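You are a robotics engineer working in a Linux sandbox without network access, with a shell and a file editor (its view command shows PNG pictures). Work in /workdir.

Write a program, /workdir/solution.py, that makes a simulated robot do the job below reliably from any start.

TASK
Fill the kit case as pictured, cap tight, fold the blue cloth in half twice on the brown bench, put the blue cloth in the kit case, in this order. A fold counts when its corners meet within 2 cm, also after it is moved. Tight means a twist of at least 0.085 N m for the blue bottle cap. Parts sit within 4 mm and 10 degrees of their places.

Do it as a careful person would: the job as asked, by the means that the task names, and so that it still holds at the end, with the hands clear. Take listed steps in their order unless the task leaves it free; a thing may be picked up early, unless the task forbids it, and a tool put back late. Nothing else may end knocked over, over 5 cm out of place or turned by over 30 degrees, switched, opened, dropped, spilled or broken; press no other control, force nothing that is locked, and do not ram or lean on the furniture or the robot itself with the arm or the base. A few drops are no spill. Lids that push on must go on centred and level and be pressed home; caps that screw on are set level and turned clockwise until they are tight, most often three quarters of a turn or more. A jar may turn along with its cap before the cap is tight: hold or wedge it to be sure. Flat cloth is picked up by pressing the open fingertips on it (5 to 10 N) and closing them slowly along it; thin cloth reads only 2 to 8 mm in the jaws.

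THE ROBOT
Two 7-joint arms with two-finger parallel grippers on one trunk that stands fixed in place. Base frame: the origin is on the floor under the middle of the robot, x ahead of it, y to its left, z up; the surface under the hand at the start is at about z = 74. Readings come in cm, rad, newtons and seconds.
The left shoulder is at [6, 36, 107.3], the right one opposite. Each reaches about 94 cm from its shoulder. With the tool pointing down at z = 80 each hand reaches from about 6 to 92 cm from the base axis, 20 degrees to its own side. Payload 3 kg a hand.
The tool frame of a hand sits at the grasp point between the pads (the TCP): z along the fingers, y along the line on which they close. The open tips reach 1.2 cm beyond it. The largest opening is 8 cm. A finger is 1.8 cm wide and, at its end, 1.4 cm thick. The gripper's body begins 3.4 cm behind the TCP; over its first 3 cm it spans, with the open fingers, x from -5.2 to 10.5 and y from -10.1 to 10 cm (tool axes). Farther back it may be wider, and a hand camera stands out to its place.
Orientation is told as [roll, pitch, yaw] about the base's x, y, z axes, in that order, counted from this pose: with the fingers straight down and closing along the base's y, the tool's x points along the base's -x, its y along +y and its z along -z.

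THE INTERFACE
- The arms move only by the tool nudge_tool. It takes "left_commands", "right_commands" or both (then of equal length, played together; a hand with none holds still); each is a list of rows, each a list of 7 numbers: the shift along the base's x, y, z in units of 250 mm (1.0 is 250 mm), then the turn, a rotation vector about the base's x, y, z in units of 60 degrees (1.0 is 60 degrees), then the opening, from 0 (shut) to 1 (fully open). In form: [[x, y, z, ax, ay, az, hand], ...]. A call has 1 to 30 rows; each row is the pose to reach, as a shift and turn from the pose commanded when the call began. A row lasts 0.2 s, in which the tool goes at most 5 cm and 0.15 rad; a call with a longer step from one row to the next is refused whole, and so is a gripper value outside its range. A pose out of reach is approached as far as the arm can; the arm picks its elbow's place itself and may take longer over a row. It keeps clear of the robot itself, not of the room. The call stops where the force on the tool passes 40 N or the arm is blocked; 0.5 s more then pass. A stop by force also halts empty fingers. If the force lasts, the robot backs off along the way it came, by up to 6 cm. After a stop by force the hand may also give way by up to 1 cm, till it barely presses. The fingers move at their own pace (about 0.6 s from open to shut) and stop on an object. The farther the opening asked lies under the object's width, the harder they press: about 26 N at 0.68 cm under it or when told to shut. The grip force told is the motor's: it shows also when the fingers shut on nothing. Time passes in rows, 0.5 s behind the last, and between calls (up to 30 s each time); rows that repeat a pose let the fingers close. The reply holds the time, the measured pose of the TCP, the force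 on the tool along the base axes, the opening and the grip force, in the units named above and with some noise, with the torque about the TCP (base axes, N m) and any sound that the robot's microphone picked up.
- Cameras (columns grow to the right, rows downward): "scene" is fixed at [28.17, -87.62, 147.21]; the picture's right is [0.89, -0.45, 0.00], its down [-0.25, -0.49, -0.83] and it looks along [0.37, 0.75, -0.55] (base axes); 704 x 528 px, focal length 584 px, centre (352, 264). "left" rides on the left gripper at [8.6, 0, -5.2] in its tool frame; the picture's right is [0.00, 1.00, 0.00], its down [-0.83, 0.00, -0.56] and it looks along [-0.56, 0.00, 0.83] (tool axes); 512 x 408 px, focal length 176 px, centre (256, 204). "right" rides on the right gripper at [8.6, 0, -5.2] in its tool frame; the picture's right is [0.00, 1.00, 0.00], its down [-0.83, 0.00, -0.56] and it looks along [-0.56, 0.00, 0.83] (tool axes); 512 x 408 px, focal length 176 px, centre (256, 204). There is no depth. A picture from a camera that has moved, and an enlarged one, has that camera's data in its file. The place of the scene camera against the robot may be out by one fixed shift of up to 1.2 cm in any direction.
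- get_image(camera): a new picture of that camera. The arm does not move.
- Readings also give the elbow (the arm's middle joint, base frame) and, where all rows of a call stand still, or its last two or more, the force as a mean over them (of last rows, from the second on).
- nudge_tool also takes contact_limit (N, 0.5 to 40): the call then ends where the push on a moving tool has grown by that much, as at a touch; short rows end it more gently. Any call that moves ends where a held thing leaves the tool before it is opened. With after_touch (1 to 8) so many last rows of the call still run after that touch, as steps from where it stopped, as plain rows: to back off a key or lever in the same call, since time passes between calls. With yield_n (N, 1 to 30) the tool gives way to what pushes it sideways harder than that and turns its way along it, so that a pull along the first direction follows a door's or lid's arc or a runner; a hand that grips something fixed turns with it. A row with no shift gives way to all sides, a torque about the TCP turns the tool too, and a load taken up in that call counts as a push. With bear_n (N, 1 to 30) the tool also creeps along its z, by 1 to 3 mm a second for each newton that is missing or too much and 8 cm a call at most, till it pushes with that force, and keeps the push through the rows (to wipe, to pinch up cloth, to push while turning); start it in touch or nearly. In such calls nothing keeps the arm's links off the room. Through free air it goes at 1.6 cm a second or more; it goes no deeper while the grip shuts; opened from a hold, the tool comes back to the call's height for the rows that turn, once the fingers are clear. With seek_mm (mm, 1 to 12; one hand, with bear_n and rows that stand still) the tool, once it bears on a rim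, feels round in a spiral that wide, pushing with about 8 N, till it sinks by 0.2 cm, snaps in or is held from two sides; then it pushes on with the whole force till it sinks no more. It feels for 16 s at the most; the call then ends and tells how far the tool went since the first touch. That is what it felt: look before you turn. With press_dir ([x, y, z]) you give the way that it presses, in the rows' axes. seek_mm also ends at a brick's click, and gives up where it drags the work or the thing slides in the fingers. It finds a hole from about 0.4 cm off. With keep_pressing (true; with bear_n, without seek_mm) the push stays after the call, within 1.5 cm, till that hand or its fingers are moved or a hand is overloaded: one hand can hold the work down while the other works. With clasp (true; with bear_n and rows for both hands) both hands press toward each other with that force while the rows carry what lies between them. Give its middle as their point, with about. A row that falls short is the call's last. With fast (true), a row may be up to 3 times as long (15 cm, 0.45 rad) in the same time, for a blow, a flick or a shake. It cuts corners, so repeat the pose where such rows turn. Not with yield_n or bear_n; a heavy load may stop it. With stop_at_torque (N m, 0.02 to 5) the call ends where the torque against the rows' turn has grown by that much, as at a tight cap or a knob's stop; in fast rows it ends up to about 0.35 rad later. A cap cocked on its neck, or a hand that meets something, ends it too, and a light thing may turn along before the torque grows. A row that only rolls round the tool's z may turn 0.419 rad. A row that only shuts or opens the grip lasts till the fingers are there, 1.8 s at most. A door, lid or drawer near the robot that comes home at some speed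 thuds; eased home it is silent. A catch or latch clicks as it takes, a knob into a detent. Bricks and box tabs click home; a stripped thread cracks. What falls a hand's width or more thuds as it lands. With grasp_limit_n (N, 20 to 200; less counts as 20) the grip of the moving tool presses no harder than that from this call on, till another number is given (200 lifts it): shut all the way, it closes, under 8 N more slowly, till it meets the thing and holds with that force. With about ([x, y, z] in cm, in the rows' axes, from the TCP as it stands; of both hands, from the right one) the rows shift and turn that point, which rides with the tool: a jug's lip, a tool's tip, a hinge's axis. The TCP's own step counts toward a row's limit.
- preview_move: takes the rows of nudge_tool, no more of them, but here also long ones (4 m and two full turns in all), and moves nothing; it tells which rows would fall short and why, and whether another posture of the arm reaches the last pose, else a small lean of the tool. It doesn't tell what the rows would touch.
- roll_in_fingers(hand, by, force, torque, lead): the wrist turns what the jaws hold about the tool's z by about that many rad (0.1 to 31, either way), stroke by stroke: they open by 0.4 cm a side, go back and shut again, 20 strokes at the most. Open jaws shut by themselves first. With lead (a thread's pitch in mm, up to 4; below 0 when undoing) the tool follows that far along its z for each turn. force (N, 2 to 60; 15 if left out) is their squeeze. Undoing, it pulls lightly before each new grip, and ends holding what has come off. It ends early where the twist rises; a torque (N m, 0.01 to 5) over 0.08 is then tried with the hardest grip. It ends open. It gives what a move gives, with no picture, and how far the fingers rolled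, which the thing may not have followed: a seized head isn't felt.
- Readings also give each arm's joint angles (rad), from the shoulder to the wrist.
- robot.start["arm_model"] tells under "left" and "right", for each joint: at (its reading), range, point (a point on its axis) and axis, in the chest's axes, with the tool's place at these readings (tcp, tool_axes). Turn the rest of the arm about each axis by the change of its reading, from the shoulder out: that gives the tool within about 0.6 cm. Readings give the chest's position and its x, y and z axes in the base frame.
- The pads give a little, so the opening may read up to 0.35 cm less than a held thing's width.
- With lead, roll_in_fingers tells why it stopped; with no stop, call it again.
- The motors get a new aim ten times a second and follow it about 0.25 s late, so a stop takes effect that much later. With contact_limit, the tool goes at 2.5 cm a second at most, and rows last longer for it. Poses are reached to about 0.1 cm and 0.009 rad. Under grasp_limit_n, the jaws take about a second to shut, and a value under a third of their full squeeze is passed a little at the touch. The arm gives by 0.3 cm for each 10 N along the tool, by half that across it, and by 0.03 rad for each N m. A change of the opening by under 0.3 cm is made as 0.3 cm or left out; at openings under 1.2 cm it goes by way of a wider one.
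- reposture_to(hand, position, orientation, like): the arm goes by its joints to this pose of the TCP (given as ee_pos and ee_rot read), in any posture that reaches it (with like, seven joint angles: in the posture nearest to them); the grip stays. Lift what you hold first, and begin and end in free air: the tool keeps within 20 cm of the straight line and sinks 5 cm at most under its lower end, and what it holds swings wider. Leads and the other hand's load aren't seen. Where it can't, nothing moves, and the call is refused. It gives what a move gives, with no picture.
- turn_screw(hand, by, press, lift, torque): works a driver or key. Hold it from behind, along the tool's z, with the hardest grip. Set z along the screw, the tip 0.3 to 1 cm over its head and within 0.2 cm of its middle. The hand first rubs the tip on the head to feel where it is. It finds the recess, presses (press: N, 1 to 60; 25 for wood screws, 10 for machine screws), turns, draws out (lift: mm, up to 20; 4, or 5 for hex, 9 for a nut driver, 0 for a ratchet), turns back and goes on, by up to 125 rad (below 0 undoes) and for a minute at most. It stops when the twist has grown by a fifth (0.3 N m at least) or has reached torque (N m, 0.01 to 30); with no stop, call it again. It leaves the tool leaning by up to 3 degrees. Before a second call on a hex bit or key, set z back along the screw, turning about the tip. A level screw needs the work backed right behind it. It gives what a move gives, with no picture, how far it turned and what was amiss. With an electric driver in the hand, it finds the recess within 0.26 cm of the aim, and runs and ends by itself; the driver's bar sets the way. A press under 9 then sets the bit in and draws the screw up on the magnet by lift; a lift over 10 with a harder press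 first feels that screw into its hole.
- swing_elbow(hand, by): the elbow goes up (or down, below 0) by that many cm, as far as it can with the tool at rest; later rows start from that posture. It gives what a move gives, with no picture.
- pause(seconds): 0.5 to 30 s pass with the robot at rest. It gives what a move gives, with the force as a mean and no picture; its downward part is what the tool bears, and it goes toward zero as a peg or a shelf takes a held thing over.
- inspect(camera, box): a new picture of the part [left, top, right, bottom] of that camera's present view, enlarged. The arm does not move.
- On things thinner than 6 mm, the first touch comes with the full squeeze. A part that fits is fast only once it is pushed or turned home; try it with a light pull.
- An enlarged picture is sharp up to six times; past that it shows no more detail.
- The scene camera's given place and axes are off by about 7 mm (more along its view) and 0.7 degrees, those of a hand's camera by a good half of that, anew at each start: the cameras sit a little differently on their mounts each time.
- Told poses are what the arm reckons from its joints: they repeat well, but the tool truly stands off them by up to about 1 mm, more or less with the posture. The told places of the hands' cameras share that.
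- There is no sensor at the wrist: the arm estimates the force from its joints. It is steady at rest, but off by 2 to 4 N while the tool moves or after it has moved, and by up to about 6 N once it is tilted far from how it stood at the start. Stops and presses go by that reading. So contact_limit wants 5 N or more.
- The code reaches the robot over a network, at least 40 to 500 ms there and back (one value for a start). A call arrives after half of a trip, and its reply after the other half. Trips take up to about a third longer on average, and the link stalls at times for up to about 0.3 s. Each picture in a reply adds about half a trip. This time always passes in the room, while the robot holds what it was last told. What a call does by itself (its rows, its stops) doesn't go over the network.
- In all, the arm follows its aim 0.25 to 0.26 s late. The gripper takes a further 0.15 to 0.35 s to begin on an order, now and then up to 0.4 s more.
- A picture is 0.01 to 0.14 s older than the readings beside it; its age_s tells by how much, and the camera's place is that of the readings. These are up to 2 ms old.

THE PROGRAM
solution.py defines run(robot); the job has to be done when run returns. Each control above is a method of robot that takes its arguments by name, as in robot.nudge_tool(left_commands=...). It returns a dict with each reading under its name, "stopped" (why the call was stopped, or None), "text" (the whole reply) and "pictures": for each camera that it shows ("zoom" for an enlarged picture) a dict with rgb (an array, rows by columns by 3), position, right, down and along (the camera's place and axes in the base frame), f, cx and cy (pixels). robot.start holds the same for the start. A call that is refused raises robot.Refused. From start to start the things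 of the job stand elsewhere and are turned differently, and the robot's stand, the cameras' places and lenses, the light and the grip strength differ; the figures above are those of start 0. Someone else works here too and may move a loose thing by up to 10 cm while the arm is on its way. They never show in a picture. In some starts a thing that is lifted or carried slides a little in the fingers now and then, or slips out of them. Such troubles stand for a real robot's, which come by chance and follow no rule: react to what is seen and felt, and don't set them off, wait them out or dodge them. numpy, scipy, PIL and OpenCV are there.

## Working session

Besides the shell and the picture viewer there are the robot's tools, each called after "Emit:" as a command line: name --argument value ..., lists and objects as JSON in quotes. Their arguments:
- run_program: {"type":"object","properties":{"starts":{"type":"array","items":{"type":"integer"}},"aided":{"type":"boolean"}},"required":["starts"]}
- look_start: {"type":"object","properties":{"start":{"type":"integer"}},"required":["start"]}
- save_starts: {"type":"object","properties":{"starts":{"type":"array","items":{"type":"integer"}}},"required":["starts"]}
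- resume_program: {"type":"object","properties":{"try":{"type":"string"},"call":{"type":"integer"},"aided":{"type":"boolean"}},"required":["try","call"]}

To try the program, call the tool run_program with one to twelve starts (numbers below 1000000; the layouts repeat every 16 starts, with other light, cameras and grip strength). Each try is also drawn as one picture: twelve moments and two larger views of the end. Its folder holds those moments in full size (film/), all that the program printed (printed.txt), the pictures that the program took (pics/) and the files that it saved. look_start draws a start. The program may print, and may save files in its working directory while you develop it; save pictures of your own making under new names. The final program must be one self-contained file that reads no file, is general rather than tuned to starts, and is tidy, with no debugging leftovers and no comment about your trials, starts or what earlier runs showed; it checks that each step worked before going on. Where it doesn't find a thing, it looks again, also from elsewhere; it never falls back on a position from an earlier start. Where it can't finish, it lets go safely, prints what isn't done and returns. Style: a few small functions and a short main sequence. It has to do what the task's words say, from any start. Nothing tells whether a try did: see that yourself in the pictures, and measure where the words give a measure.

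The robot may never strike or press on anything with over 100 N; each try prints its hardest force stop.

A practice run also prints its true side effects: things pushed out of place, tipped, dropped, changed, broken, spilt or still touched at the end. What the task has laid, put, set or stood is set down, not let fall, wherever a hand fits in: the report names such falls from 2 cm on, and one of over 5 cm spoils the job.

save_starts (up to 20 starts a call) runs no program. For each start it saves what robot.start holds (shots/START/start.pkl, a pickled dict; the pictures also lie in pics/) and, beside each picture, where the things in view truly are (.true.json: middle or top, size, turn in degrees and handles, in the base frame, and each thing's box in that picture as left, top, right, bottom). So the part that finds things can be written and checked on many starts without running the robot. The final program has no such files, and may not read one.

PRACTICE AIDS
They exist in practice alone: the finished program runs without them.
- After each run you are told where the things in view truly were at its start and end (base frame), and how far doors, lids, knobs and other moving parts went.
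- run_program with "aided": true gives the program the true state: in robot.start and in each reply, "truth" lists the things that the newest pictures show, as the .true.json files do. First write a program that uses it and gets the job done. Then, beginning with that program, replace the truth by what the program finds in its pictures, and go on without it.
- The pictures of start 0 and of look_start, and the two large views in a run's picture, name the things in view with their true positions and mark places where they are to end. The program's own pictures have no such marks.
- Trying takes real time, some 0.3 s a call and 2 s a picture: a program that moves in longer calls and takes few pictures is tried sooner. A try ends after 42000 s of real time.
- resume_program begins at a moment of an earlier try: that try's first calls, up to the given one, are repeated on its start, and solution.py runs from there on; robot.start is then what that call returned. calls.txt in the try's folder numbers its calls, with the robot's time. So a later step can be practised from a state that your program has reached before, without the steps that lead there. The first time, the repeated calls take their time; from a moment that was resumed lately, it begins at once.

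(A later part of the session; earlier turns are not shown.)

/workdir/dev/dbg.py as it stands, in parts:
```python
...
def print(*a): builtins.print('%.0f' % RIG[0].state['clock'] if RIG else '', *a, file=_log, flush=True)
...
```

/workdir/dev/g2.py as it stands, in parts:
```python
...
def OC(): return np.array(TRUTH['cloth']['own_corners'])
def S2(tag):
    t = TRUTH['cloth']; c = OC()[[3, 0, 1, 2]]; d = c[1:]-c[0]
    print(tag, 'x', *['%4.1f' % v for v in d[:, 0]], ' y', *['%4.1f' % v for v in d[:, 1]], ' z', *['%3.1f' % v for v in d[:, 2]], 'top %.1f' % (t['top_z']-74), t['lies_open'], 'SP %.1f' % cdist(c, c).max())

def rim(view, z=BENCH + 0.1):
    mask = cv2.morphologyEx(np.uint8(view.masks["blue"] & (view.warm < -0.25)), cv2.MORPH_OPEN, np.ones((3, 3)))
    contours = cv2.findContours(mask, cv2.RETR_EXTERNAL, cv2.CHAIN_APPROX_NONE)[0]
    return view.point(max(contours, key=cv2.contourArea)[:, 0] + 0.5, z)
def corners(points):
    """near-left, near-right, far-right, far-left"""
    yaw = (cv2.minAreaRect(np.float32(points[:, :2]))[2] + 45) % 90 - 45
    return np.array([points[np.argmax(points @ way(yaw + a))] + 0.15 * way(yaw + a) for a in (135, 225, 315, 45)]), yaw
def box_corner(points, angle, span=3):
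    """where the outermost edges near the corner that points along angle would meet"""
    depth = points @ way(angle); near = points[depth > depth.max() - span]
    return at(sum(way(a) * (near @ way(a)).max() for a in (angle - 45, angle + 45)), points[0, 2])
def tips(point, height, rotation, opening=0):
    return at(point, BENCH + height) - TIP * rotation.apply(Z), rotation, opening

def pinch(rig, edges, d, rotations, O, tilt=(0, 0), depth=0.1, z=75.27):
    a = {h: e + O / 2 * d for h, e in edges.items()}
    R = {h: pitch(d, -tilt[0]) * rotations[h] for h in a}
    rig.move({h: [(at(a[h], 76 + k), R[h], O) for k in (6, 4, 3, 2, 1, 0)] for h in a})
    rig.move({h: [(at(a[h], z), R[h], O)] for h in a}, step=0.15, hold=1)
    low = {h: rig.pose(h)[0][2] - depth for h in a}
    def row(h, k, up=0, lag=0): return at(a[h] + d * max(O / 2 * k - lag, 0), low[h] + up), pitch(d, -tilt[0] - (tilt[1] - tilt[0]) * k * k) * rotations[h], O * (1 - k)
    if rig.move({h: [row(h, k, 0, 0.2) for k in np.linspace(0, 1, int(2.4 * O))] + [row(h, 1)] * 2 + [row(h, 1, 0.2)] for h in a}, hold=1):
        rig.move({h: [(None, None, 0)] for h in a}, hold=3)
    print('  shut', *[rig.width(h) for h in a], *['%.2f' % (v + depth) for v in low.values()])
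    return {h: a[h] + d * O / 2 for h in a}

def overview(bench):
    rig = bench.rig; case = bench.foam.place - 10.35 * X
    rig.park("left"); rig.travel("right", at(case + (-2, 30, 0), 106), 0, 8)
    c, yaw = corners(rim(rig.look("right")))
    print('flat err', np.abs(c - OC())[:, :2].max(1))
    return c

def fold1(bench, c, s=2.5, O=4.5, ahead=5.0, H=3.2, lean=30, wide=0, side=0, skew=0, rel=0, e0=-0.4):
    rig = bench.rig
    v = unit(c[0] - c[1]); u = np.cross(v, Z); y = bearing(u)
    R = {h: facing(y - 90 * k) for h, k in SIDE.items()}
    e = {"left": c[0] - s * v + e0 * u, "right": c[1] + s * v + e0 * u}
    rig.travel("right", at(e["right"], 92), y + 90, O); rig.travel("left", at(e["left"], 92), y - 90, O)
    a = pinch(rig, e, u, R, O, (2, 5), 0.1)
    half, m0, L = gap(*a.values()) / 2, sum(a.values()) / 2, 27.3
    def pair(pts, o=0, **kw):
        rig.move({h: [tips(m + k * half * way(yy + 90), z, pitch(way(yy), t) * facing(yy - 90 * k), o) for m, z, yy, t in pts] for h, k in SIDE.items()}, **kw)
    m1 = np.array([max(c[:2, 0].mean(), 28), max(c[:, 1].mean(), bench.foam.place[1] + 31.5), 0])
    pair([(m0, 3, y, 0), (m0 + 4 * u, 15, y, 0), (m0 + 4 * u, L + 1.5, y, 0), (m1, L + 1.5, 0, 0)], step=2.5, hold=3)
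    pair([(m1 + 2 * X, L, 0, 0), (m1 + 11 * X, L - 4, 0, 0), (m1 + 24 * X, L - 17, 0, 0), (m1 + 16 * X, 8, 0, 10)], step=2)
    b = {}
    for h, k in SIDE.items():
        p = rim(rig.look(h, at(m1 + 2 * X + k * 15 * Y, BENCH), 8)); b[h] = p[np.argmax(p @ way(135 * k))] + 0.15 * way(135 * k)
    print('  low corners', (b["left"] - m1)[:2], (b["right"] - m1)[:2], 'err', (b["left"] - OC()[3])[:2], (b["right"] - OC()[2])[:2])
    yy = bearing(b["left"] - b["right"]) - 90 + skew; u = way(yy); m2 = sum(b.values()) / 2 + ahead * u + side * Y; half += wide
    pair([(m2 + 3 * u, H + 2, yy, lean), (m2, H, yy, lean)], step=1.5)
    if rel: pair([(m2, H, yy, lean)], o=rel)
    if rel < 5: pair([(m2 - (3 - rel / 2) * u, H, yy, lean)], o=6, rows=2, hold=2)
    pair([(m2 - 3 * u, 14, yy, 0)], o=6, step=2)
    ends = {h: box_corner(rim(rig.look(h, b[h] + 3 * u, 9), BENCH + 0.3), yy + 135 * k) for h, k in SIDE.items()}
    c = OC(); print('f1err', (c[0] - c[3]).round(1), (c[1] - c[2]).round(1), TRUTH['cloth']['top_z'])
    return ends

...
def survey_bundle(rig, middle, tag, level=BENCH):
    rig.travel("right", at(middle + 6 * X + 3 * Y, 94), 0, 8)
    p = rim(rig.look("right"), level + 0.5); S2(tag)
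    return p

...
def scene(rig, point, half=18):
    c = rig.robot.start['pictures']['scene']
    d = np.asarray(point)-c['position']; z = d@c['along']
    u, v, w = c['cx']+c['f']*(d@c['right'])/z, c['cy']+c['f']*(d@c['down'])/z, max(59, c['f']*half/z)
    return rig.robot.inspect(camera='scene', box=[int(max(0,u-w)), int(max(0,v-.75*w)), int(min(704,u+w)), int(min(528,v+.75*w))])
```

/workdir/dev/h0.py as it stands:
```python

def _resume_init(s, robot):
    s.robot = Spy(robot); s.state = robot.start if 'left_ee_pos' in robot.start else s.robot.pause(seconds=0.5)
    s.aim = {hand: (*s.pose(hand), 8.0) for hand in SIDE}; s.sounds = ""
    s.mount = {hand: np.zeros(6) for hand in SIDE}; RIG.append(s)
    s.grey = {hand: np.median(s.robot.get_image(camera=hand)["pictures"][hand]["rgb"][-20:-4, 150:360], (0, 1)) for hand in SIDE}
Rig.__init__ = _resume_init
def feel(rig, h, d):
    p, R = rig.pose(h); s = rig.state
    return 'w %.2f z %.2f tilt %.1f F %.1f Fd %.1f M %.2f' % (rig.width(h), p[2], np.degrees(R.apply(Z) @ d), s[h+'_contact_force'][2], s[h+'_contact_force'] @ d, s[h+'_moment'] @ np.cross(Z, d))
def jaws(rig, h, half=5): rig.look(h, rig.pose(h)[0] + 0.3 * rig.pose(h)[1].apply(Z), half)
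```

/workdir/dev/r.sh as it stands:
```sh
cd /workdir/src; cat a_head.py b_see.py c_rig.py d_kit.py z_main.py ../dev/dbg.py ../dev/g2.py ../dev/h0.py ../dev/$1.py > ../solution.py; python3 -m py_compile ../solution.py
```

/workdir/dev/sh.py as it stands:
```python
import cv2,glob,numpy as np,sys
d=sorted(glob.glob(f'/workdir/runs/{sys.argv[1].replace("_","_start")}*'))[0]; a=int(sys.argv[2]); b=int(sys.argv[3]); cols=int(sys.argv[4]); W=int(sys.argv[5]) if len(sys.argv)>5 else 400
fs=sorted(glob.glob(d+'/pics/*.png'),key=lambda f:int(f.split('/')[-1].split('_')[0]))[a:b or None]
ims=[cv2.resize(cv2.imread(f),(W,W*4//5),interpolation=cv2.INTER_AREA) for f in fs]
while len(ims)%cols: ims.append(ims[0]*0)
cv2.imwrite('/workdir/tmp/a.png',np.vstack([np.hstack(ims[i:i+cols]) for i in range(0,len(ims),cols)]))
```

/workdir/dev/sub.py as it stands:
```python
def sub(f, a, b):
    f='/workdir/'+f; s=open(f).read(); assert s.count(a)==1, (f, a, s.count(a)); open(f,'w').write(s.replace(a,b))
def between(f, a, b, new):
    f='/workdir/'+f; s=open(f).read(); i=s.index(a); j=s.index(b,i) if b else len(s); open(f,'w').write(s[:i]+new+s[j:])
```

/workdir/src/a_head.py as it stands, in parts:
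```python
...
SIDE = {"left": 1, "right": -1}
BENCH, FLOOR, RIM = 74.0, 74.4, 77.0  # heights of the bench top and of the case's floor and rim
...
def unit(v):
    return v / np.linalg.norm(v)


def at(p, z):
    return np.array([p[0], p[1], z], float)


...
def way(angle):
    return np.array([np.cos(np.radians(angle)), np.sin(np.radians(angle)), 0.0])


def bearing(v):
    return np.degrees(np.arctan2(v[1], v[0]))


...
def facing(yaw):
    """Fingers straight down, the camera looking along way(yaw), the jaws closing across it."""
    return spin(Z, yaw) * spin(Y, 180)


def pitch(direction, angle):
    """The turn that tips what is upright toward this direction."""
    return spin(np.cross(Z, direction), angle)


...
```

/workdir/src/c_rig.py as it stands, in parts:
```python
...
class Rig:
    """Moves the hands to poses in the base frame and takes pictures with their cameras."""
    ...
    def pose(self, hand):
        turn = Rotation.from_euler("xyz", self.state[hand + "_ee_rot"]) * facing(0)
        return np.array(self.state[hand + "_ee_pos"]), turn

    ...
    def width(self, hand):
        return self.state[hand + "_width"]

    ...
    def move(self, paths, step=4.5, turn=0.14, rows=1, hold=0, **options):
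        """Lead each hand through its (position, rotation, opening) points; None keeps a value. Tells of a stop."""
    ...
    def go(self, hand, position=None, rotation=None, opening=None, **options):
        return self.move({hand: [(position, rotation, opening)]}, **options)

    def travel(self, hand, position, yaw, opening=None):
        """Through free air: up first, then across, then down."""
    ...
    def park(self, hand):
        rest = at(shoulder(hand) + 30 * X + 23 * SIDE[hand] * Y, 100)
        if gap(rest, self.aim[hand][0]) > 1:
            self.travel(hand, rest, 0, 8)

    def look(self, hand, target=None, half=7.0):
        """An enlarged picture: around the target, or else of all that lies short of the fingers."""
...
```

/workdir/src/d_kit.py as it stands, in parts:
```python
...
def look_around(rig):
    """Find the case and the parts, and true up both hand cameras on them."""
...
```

```bash
cd /workdir; cat > dev/h1.py <<'E'

def run(robot):
    rig = Rig(robot); h = 'right'; S2('start')
    case = np.array([49., -22, 74])
    O, s, tilt = 8, 7.5, 0
    p = rim(rig.look(h), BENCH + 0.5); c, yaw = corners(p); t = box_corner(p, yaw + 135); u, v = way(yaw), way(yaw + 90)
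    d = v; R0 = facing(yaw); t = t + s * u - 15 * v
    rig.travel(h, at(t + 3 * u, 86), yaw, O)
    p = rim(rig.look(h, t, 7), BENCH + 0.8); p = p[abs((p - t) @ u) < 1.3]; edge = t + d * ((p - t) @ d).min()
    a = edge + (O / 2 - 0.3) * d; R = pitch(d, -tilt) * R0
    rig.move({h: [(at(a, 76 + k), R, O) for k in (6, 4, 3, 2, 1)]}, hold=2); print(feel(rig, h, d))
    for z in (75.7, 75.5, 75.35):
        rig.go(h, at(a, z), R, O, step=0.2, hold=2); print(z, feel(rig, h, d))
    jaws(rig, h, 6); low = 75.35; S2('   ')
    for w in (6.5, 5, 3.5, 2, 0):
        rig.go(h, at(a + d * (O - w) / 2, low), R, w, rows=4, hold=3); print(feel(rig, h, d)); jaws(rig, h, 6); S2('   ')
    a = a + d * O / 2; L = 15.2 + 0.3 - O; H = 1; lean = 0
    home = case - 3 * X; d1 = Y; R1 = facing(0); end = home + d1 * (7.6 - L)
    rig.move({h: [tips(a, 3, R0), tips(a + d * L / 3, L + 6, R0), tips(end + d1 * (L + 8), L + 6, R1)]}, step=1.5); scene(rig, rig.aim[h][0] - 5 * Z, 12); rig.look(h, rig.aim[h][0] - 6 * Z, 9); S2('hang')
    rig.move({h: [tips(end + d1 * (L + 4), 6, R1), tips(end + d1 * 5, 5, R1), tips(end + d1, 2, R1), tips(end, H + 0.4, pitch(d1, lean) * R1)]}, step=1.2)
    jaws(rig, h, 9); S2('down')
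    rig.go(h, *tips(end - 3 * d1, H + 0.4, pitch(d1, lean) * R1, 7), rows=4, hold=2); jaws(rig, h, 9)
    rig.go(h, *tips(end - 3 * d1, 12, R1, 7), step=1.5)
    survey_bundle(rig, home, 'case ', FLOOR)
E
sh dev/r.sh h1
```

```text
(no output)
```

Emit:
resume_program --try "038_start16" --call 63 --aided true

```text
start 16: the program crashed; ended at 152 s after 21 calls; force stops 0; side effects: silver cloth is still touched; picture: runs/042_start16/film.png
truly, at the start (base frame, cm): silver dip bottle middle [71.6, 45.4, 77.6], turned 162.0 degrees; red polish pot middle [42.6, 40.7, 76.1], turned 57.0 degrees; round brush middle [70.7, 36.8, 79.2], turned 89.0 degrees; blue bottle cap middle [42.3, 31.1, 74.8], turned 29.0 degrees; white pot lid middle [52.6, 33.1, 74.5], turned 79.0 degrees; blue cloth middle [51.8, 6.5, 74.0], its own corners [[35.5, 21.6, 74.1], [36.8, -8.7, 74.1], [67.1, -8.0, 74.1], [65.9, 22.2, 74.1]], 100% lying open; brown bench top [64.0, 8.0, 74.0], turned -90.0 degrees; kit case top [46.0, -22.0, 74.4], turned -90.0 degrees; care kit leaflet middle [84.4, -3.9, 87.3], turned -85.0 degrees; kit case middle [49.0, -22.0, 75.5], turned -90.0 degrees; brush block middle [70.7, 36.8, 75.2], turned -91.0 degrees
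truly, at the end (base frame, cm): silver dip bottle middle [71.6, 45.4, 77.6], turned 162.0 degrees; red polish pot middle [42.6, 40.7, 76.1], turned 57.0 degrees; round brush middle [70.7, 36.8, 79.2], turned 89.0 degrees; blue bottle cap middle [42.3, 31.1, 74.8], turned 29.0 degrees; white pot lid middle [52.6, 33.1, 74.5], turned 79.0 degrees; blue cloth middle [45.9, -5.7, 85.2], its own corners [[38.4, -4.0, 79.1], [40.0, -2.7, 79.0], [39.9, -2.6, 80.1], [39.7, -5.3, 77.8]], 10% lying open; brown bench top [64.0, 8.0, 74.0], turned -90.0 degrees; kit case top [46.0, -22.0, 74.4], turned -90.0 degrees; kit case middle [49.0, -22.0, 75.5], turned -90.0 degrees; care kit leaflet middle [84.4, -3.9, 87.3], turned -85.0 degrees
Traceback (most recent call last):
  File "solution.py", line 966, in run
    rig.move({h: [tips(a, 3, R0), tips(a + d * L / 3, L + 6, R0), tips(end + d1 * (L + 8), L + 6, R1)]}, step=1.5); scene(rig, rig.aim[h][0] - 5 * Z, 12); rig.look(h, rig.aim[h][0] - 6 * Z, 9); S2('hang')
                                                                                                                    ~~~~~^^^^^^^^^^^^^^^^^^^^^^^^^^^^^^^^
  File "solution.py", line 933, in scene
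    c = rig.robot.start['pictures']['scene']
        ~~~~~~~~~~~~~~~~~~~~~~~~~~~^^^^^^^^^
KeyError: 'scene'
```

```bash
cd /workdir; cat runs/042_start16/log.txt; python3 dev/sh.py 042_16 -12 0 4
```

```text
125 start x -0.2  0.2  0.1  y  0.2  0.0 -0.5  z 0.1 0.6 0.6 top 2.8 0.27 SP 0.9
130 w 8.00 z 76.99 tilt 0.1 F 1.6 Fd 0.3 M 0.00
132 75.7 w 8.00 z 75.72 tilt 0.1 F 0.6 Fd -0.1 M -0.02
134 75.5 w 8.00 z 75.51 tilt 0.1 F 0.1 Fd -0.9 M -0.06
135 75.35 w 8.00 z 75.40 tilt 0.1 F 1.2 Fd -1.3 M -0.18
135     x -0.2  0.2  0.1  y  0.2  0.0 -0.5  z 0.1 0.5 0.6 top 2.8 0.27 SP 0.9
137 w 6.40 z 75.43 tilt -0.1 F 0.8 Fd -1.5 M -0.12
137     x -0.2  0.2  0.0  y  0.2  0.0 -0.7  z 0.1 0.6 0.6 top 2.8 0.26 SP 1.0
139 w 5.01 z 75.42 tilt 0.1 F 0.9 Fd -0.0 M 0.07
139     x -0.2  0.2  0.0  y  0.2  0.0 -0.9  z 0.1 0.6 0.7 top 3.0 0.25 SP 1.3
141 w 3.42 z 75.38 tilt 0.2 F 2.4 Fd -1.3 M -0.01
141     x -0.2  0.2  0.0  y  0.3  0.1 -1.2  z 0.1 0.7 0.8 top 3.7 0.23 SP 1.7
143 w 1.95 z 75.41 tilt 0.2 F 1.9 Fd -2.1 M -0.16
143     x -0.2  0.2  0.0  y  0.3  0.1 -1.2  z 0.1 0.7 0.8 top 4.0 0.22 SP 1.7
145 w 0.40 z 75.53 tilt 0.1 F 5.4 Fd -1.7 M -0.15
145     x -0.2  0.3  0.2  y  0.3  0.2 -1.1  z 0.1 0.7 0.8 top 4.3 0.21 SP 1.6
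```

View /workdir/tmp/a.png

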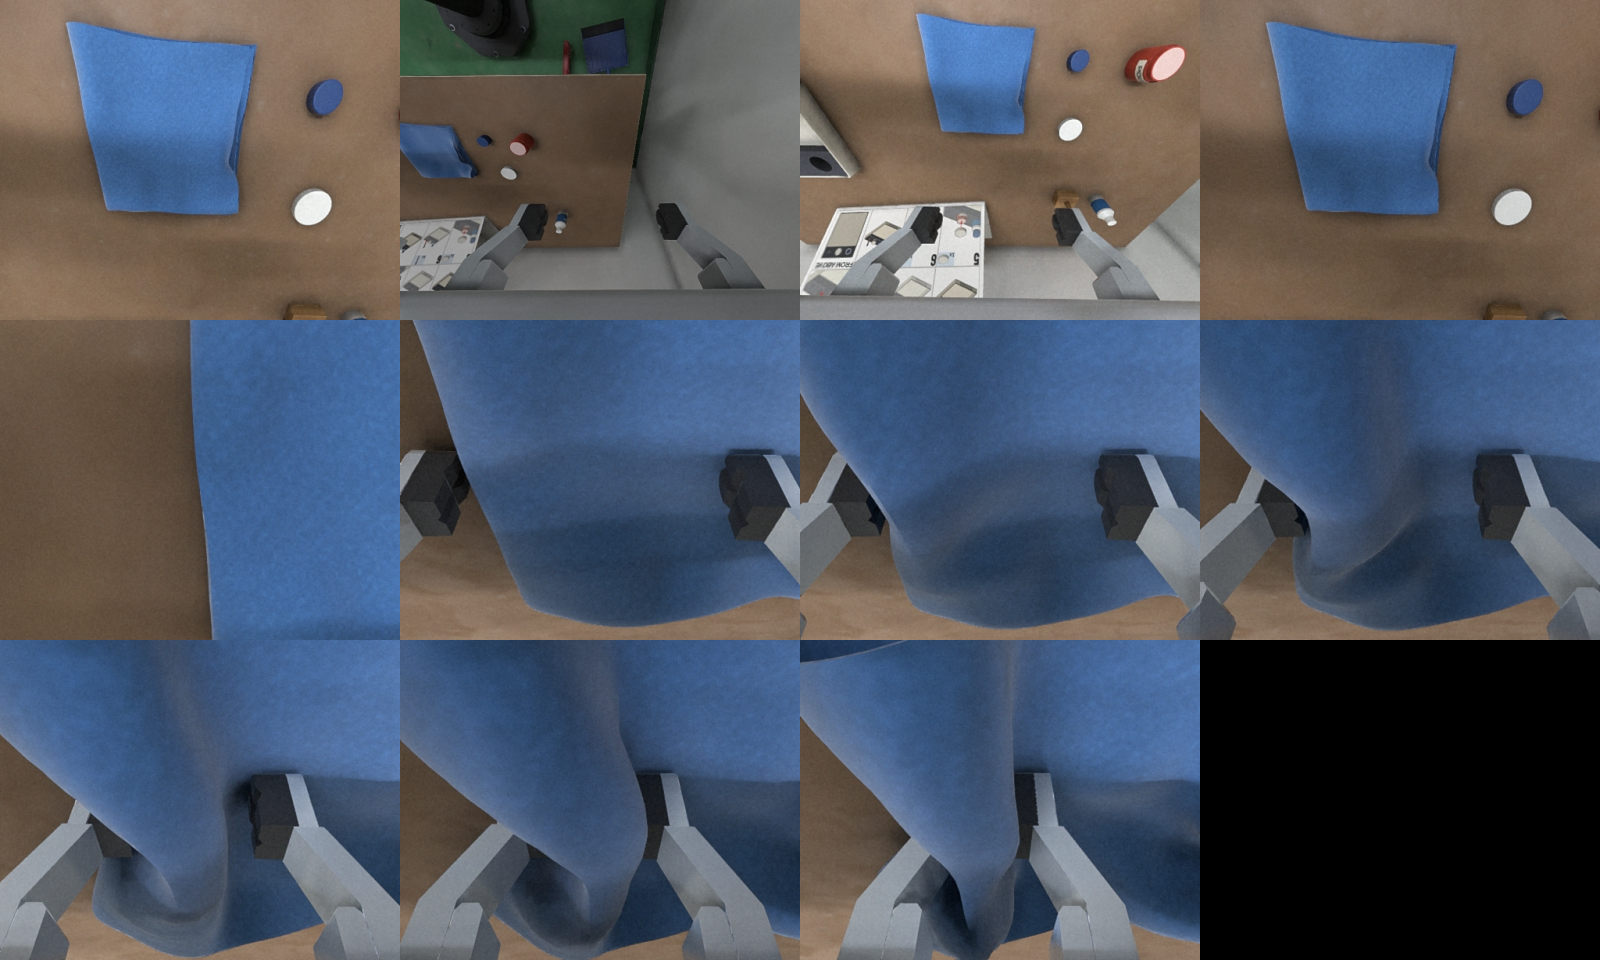

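```bash
cd /workdir/dev; python3 - <<'E'
from sub import *
sub('dev/g2.py',"    c = rig.robot.start['pictures']['scene']\n","    c = rig.robot.start['pictures'].get('scene') or rig.robot.start['pictures'].setdefault('scene', rig.robot.get_image(camera='scene')['pictures']['scene'])\n")
sub('dev/h1.py',"for z in (75.7, 75.5, 75.35):","for z in (75.7, 75.35, 75.25, 75.15):")
sub('dev/h1.py',"jaws(rig, h, 6); low = 75.35;","low = 75.15;")
sub('dev/h1.py',"print(feel(rig, h, d)); jaws(rig, h, 6); S2('   ')","print(feel(rig, h, d))")
sub('dev/h1.py',"    a = a + d * O / 2; L","    jaws(rig, h, 9); S2('grip')\n    a = a + d * O / 2; L")
E
sh r.sh h1
```

```text
(no output)
```

Emit:
resume_program --try "038_start16" --call 63 --aided true

```text
start 16: the program ran to its end; ended at 163 s after 27 calls; force stops 0; side effects: none; picture: runs/043_start16/film.png
truly, at the start (base frame, cm): silver dip bottle middle [71.6, 45.4, 77.6], turned 162.0 degrees; red polish pot middle [42.6, 40.7, 76.1], turned 57.0 degrees; round brush middle [70.7, 36.8, 79.2], turned 89.0 degrees; blue bottle cap middle [42.3, 31.1, 74.8], turned 29.0 degrees; white pot lid middle [52.6, 33.1, 74.5], turned 79.0 degrees; blue cloth middle [51.8, 6.5, 74.0], its own corners [[35.5, 21.6, 74.1], [36.8, -8.7, 74.1], [67.1, -8.0, 74.1], [65.9, 22.2, 74.1]], 100% lying open; brown bench top [64.0, 8.0, 74.0], turned -90.0 degrees; kit case top [46.0, -22.0, 74.4], turned -90.0 degrees; care kit leaflet middle [84.4, -3.9, 87.3], turned -85.0 degrees; kit case middle [49.0, -22.0, 75.5], turned -90.0 degrees; brush block middle [70.7, 36.8, 75.2], turned -91.0 degrees
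truly, at the end (base frame, cm): silver dip bottle middle [71.6, 45.4, 77.6], turned 162.0 degrees; red polish pot middle [42.6, 40.7, 76.1], turned 57.0 degrees; blue bottle cap middle [42.3, 31.1, 74.8], turned 29.0 degrees; white pot lid middle [52.6, 33.1, 74.5], turned 79.0 degrees; blue cloth middle [45.7, -20.6, 75.3], its own corners [[38.0, -14.2, 74.6], [38.9, -14.1, 75.3], [38.2, -15.4, 75.2], [38.3, -14.4, 74.5]], 21% lying open; brown bench top [64.0, 8.0, 74.0], turned -90.0 degrees; kit case top [46.0, -22.0, 74.4], turned -90.0 degrees; kit case middle [49.0, -22.0, 75.5], turned -90.0 degrees; care kit leaflet middle [84.4, -3.9, 87.3], turned -85.0 degrees
```

```bash
cd /workdir; cat runs/043_start16/log.txt; python3 dev/sh.py 043_16 -7 0 4
```

```text
125 start x -0.2  0.2  0.1  y  0.2  0.0 -0.5  z 0.1 0.6 0.6 top 2.8 0.27 SP 0.9
130 w 8.00 z 77.01 tilt -0.1 F 1.9 Fd 0.0 M 0.02
132 75.7 w 8.00 z 75.72 tilt -0.1 F 0.7 Fd -0.0 M -0.03
134 75.35 w 8.00 z 75.39 tilt 0.0 F 2.2 Fd -0.9 M -0.14
135 75.25 w 8.00 z 75.36 tilt 0.0 F 3.4 Fd -0.9 M -0.17
136 75.15 w 7.98 z 75.33 tilt 0.2 F 5.3 Fd -2.0 M -0.33
136     x -0.2  0.2  0.1  y  0.2  0.0 -0.5  z 0.1 0.5 0.6 top 2.8 0.27 SP 0.9
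138 w 6.45 z 75.34 tilt 0.6 F 5.7 Fd -2.5 M -0.36
140 w 4.92 z 75.34 tilt 0.3 F 6.5 Fd -2.4 M -0.23
142 w 3.47 z 75.35 tilt 0.1 F 6.2 Fd -1.0 M -0.06
144 w 1.98 z 75.37 tilt 0.0 F 7.2 Fd -2.8 M -0.22
146 w 0.74 z 75.36 tilt 0.1 F 6.7 Fd -2.7 M -0.04
146 grip x -0.2  0.2  0.1  y  0.3  0.2 -0.3  z 0.1 0.6 0.7 top 4.3 0.19 SP 0.9
152 hang x  0.4  1.3  0.6  y  0.2  1.7  1.9  z -0.6 -0.3 1.2 top 17.6 0.1 SP 2.5
157 down x -0.4  0.5  0.1  y  0.2  0.3 -1.0  z 0.1 0.8 0.7 top 5.6 0.19 SP 1.4
163 case  x -0.3  0.6 -0.1  y  0.2  0.3 -1.0  z 0.1 0.8 0.7 top 4.7 0.21 SP 1.5
```

View /workdir/tmp/a.png

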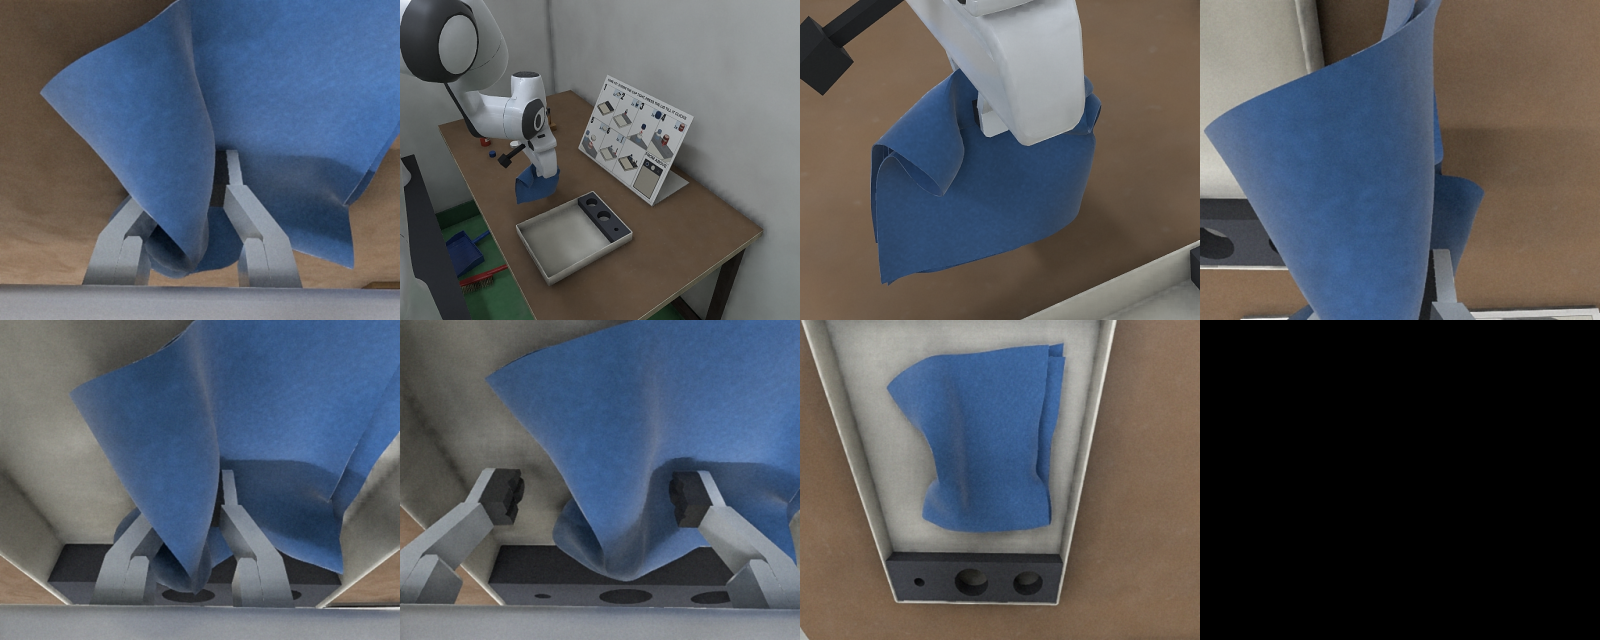

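```bash
cd /workdir/dev; python3 - <<'E'
from sub import *
between('dev/g2.py','def pinch(','def overview(','''def pinch(rig, edges, d, rotations, O, tilt=1, depth=0.1, tag=''):
    a = {h: e + O / 2 * d for h, e in edges.items()}
    R = {h: pitch(d, -tilt) * rotations[h] for h in a}
    rig.move({h: [(at(a[h], 75.1 + k), R[h], O) for k in (6, 4, 3, 2, 1.2, 0.7, 0.5, 0.35, 0.2, 0.1, 0)] for h in a}, hold=1)
    low = {h: rig.pose(h)[0][2] - depth for h in a}
    def row(h, k, up=0): return at(a[h] + d * O / 2 * k, low[h] + up), None, O * (1 - k)
    stop = rig.move({h: [row(h, k) for k in np.linspace(0, 1, int(2.4 * O))] + [row(h, 1)] * 2 + [row(h, 1, depth + 0.1)] for h in a}, hold=1)
    if stop: rig.move({h: [(None, None, 0)] for h in a}, hold=3)
    print('  shut', tag, *[rig.width(h) for h in a], *['%.2f' % (v + depth) for v in low.values()], 'STOP' * bool(stop))
    return {h: a[h] + d * O / 2 for h in a}

''')
sub('dev/g2.py','O, (2, 5), 0.1)','O, 1, 0.12)')
E
cat > h2.py <<'E'

V1 = [(-.4, 1, .1, 4.5), (-.4, 1, .22, 4.5), (.6, 0, .2, 4), (.6, .5, .3, 4), (1.2, 0, .2, 3.5), (.6, .5, .15, 3)]
V2 = [(1.5, .15), (1.5, .3), (2.5, .15), (2.5, .3), (.7, .3), (2, .45)]
def edge_at(rig, h, t, d, z=0.1):
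    p = rim(rig.look(h, t, 7), BENCH + z); p = p[(abs((p - t) @ np.cross(Z, d)) < 1) & (abs((p - t) @ d) < 5)]
    return t + d * ((p - t) @ d).min()
def run(robot):
    rig = Rig(robot); bench = look_around(rig); print('variant', VAR)
    c = overview(bench); v = unit(c[0] - c[1]); u = np.cross(v, Z); y = bearing(u)
    R = {h: facing(y - 90 * k) for h, k in SIDE.items()}
    if VAR % 2:
        for i in range(12):
            e, tilt, depth, O = par = V1[(i + VAR // 2) % 6]; s = (2.5, 7, 4.5, 8.5)[i % 4]
            c = OC(); t = {"left": c[0] - s * v, "right": c[1] + s * v}
            if i == 0: rig.travel("right", at(t["right"], 92), y + 90, O); rig.travel("left", at(t["left"], 92), y - 90, O)
            rig.move({h: [(at(t[h], 84), R[h], 8)] for h in t}, hold=2)
            a = pinch(rig, {h: edge_at(rig, h, t[h], u) + e * u for h in t}, u, R, O, tilt, depth, 'A%s' % (par,))
            rig.move({h: [tips(a[h], 3, R[h]), tips(a[h], 3, pitch(u, 30) * R[h]), tips(a[h] - 3 * u, 3, pitch(u, 30) * R[h], 6), tips(a[h] - 3 * u, 9, R[h], 6)] for h in t}, step=1.5)
            rig.look('left')
    else:
        fold1(bench, c)
        for i in range(8):
            tilt, depth = par = V2[(i + VAR // 2) % 6]; h = ('right', 'left')[i // 4]; s = (8, 3, 11, 5.5)[i % 4]; O = 5
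            rig.park('left' if h == 'right' else 'right'); c = OC(); d = -SIDE[h] * Y
            t = c[2 if h == 'right' else 3] + s * X; rig.travel(h, at(t + 3 * X, 86), 0, 8); R = facing(0)
            a = pinch(rig, {h: edge_at(rig, h, t, d, 0.2) - 0.4 * d}, d, {h: R}, O, tilt, depth, 'B%s %s %s' % (par, h, s))[h]
            rig.move({h: [tips(a + 0.5 * d, 3, R), tips(a + 5 * d, 8, R)]}, step=1.5); rig.look(h, at(a, 75), 10); c = OC()
            print('     B lifted', c[[1, 2] if h == 'right' else [0, 3], 2] - 74)
            rig.move({h: [tips(a + 0.5 * d, 3, pitch(d, 25) * R), tips(a - 2.5 * d, 3, pitch(d, 25) * R, 6), tips(a - 3 * d, 9, R, 6)]}, step=1.5); rig.look(h)
E
cat > t.sh <<'E'
cd /workdir/src; cat a_head.py b_see.py c_rig.py d_kit.py z_main.py ../dev/dbg.py ../dev/g2.py ../dev/$1.py > ../solution.py; python3 -m py_compile ../solution.py
E
sh t.sh h2
```

```text
(no output)
```

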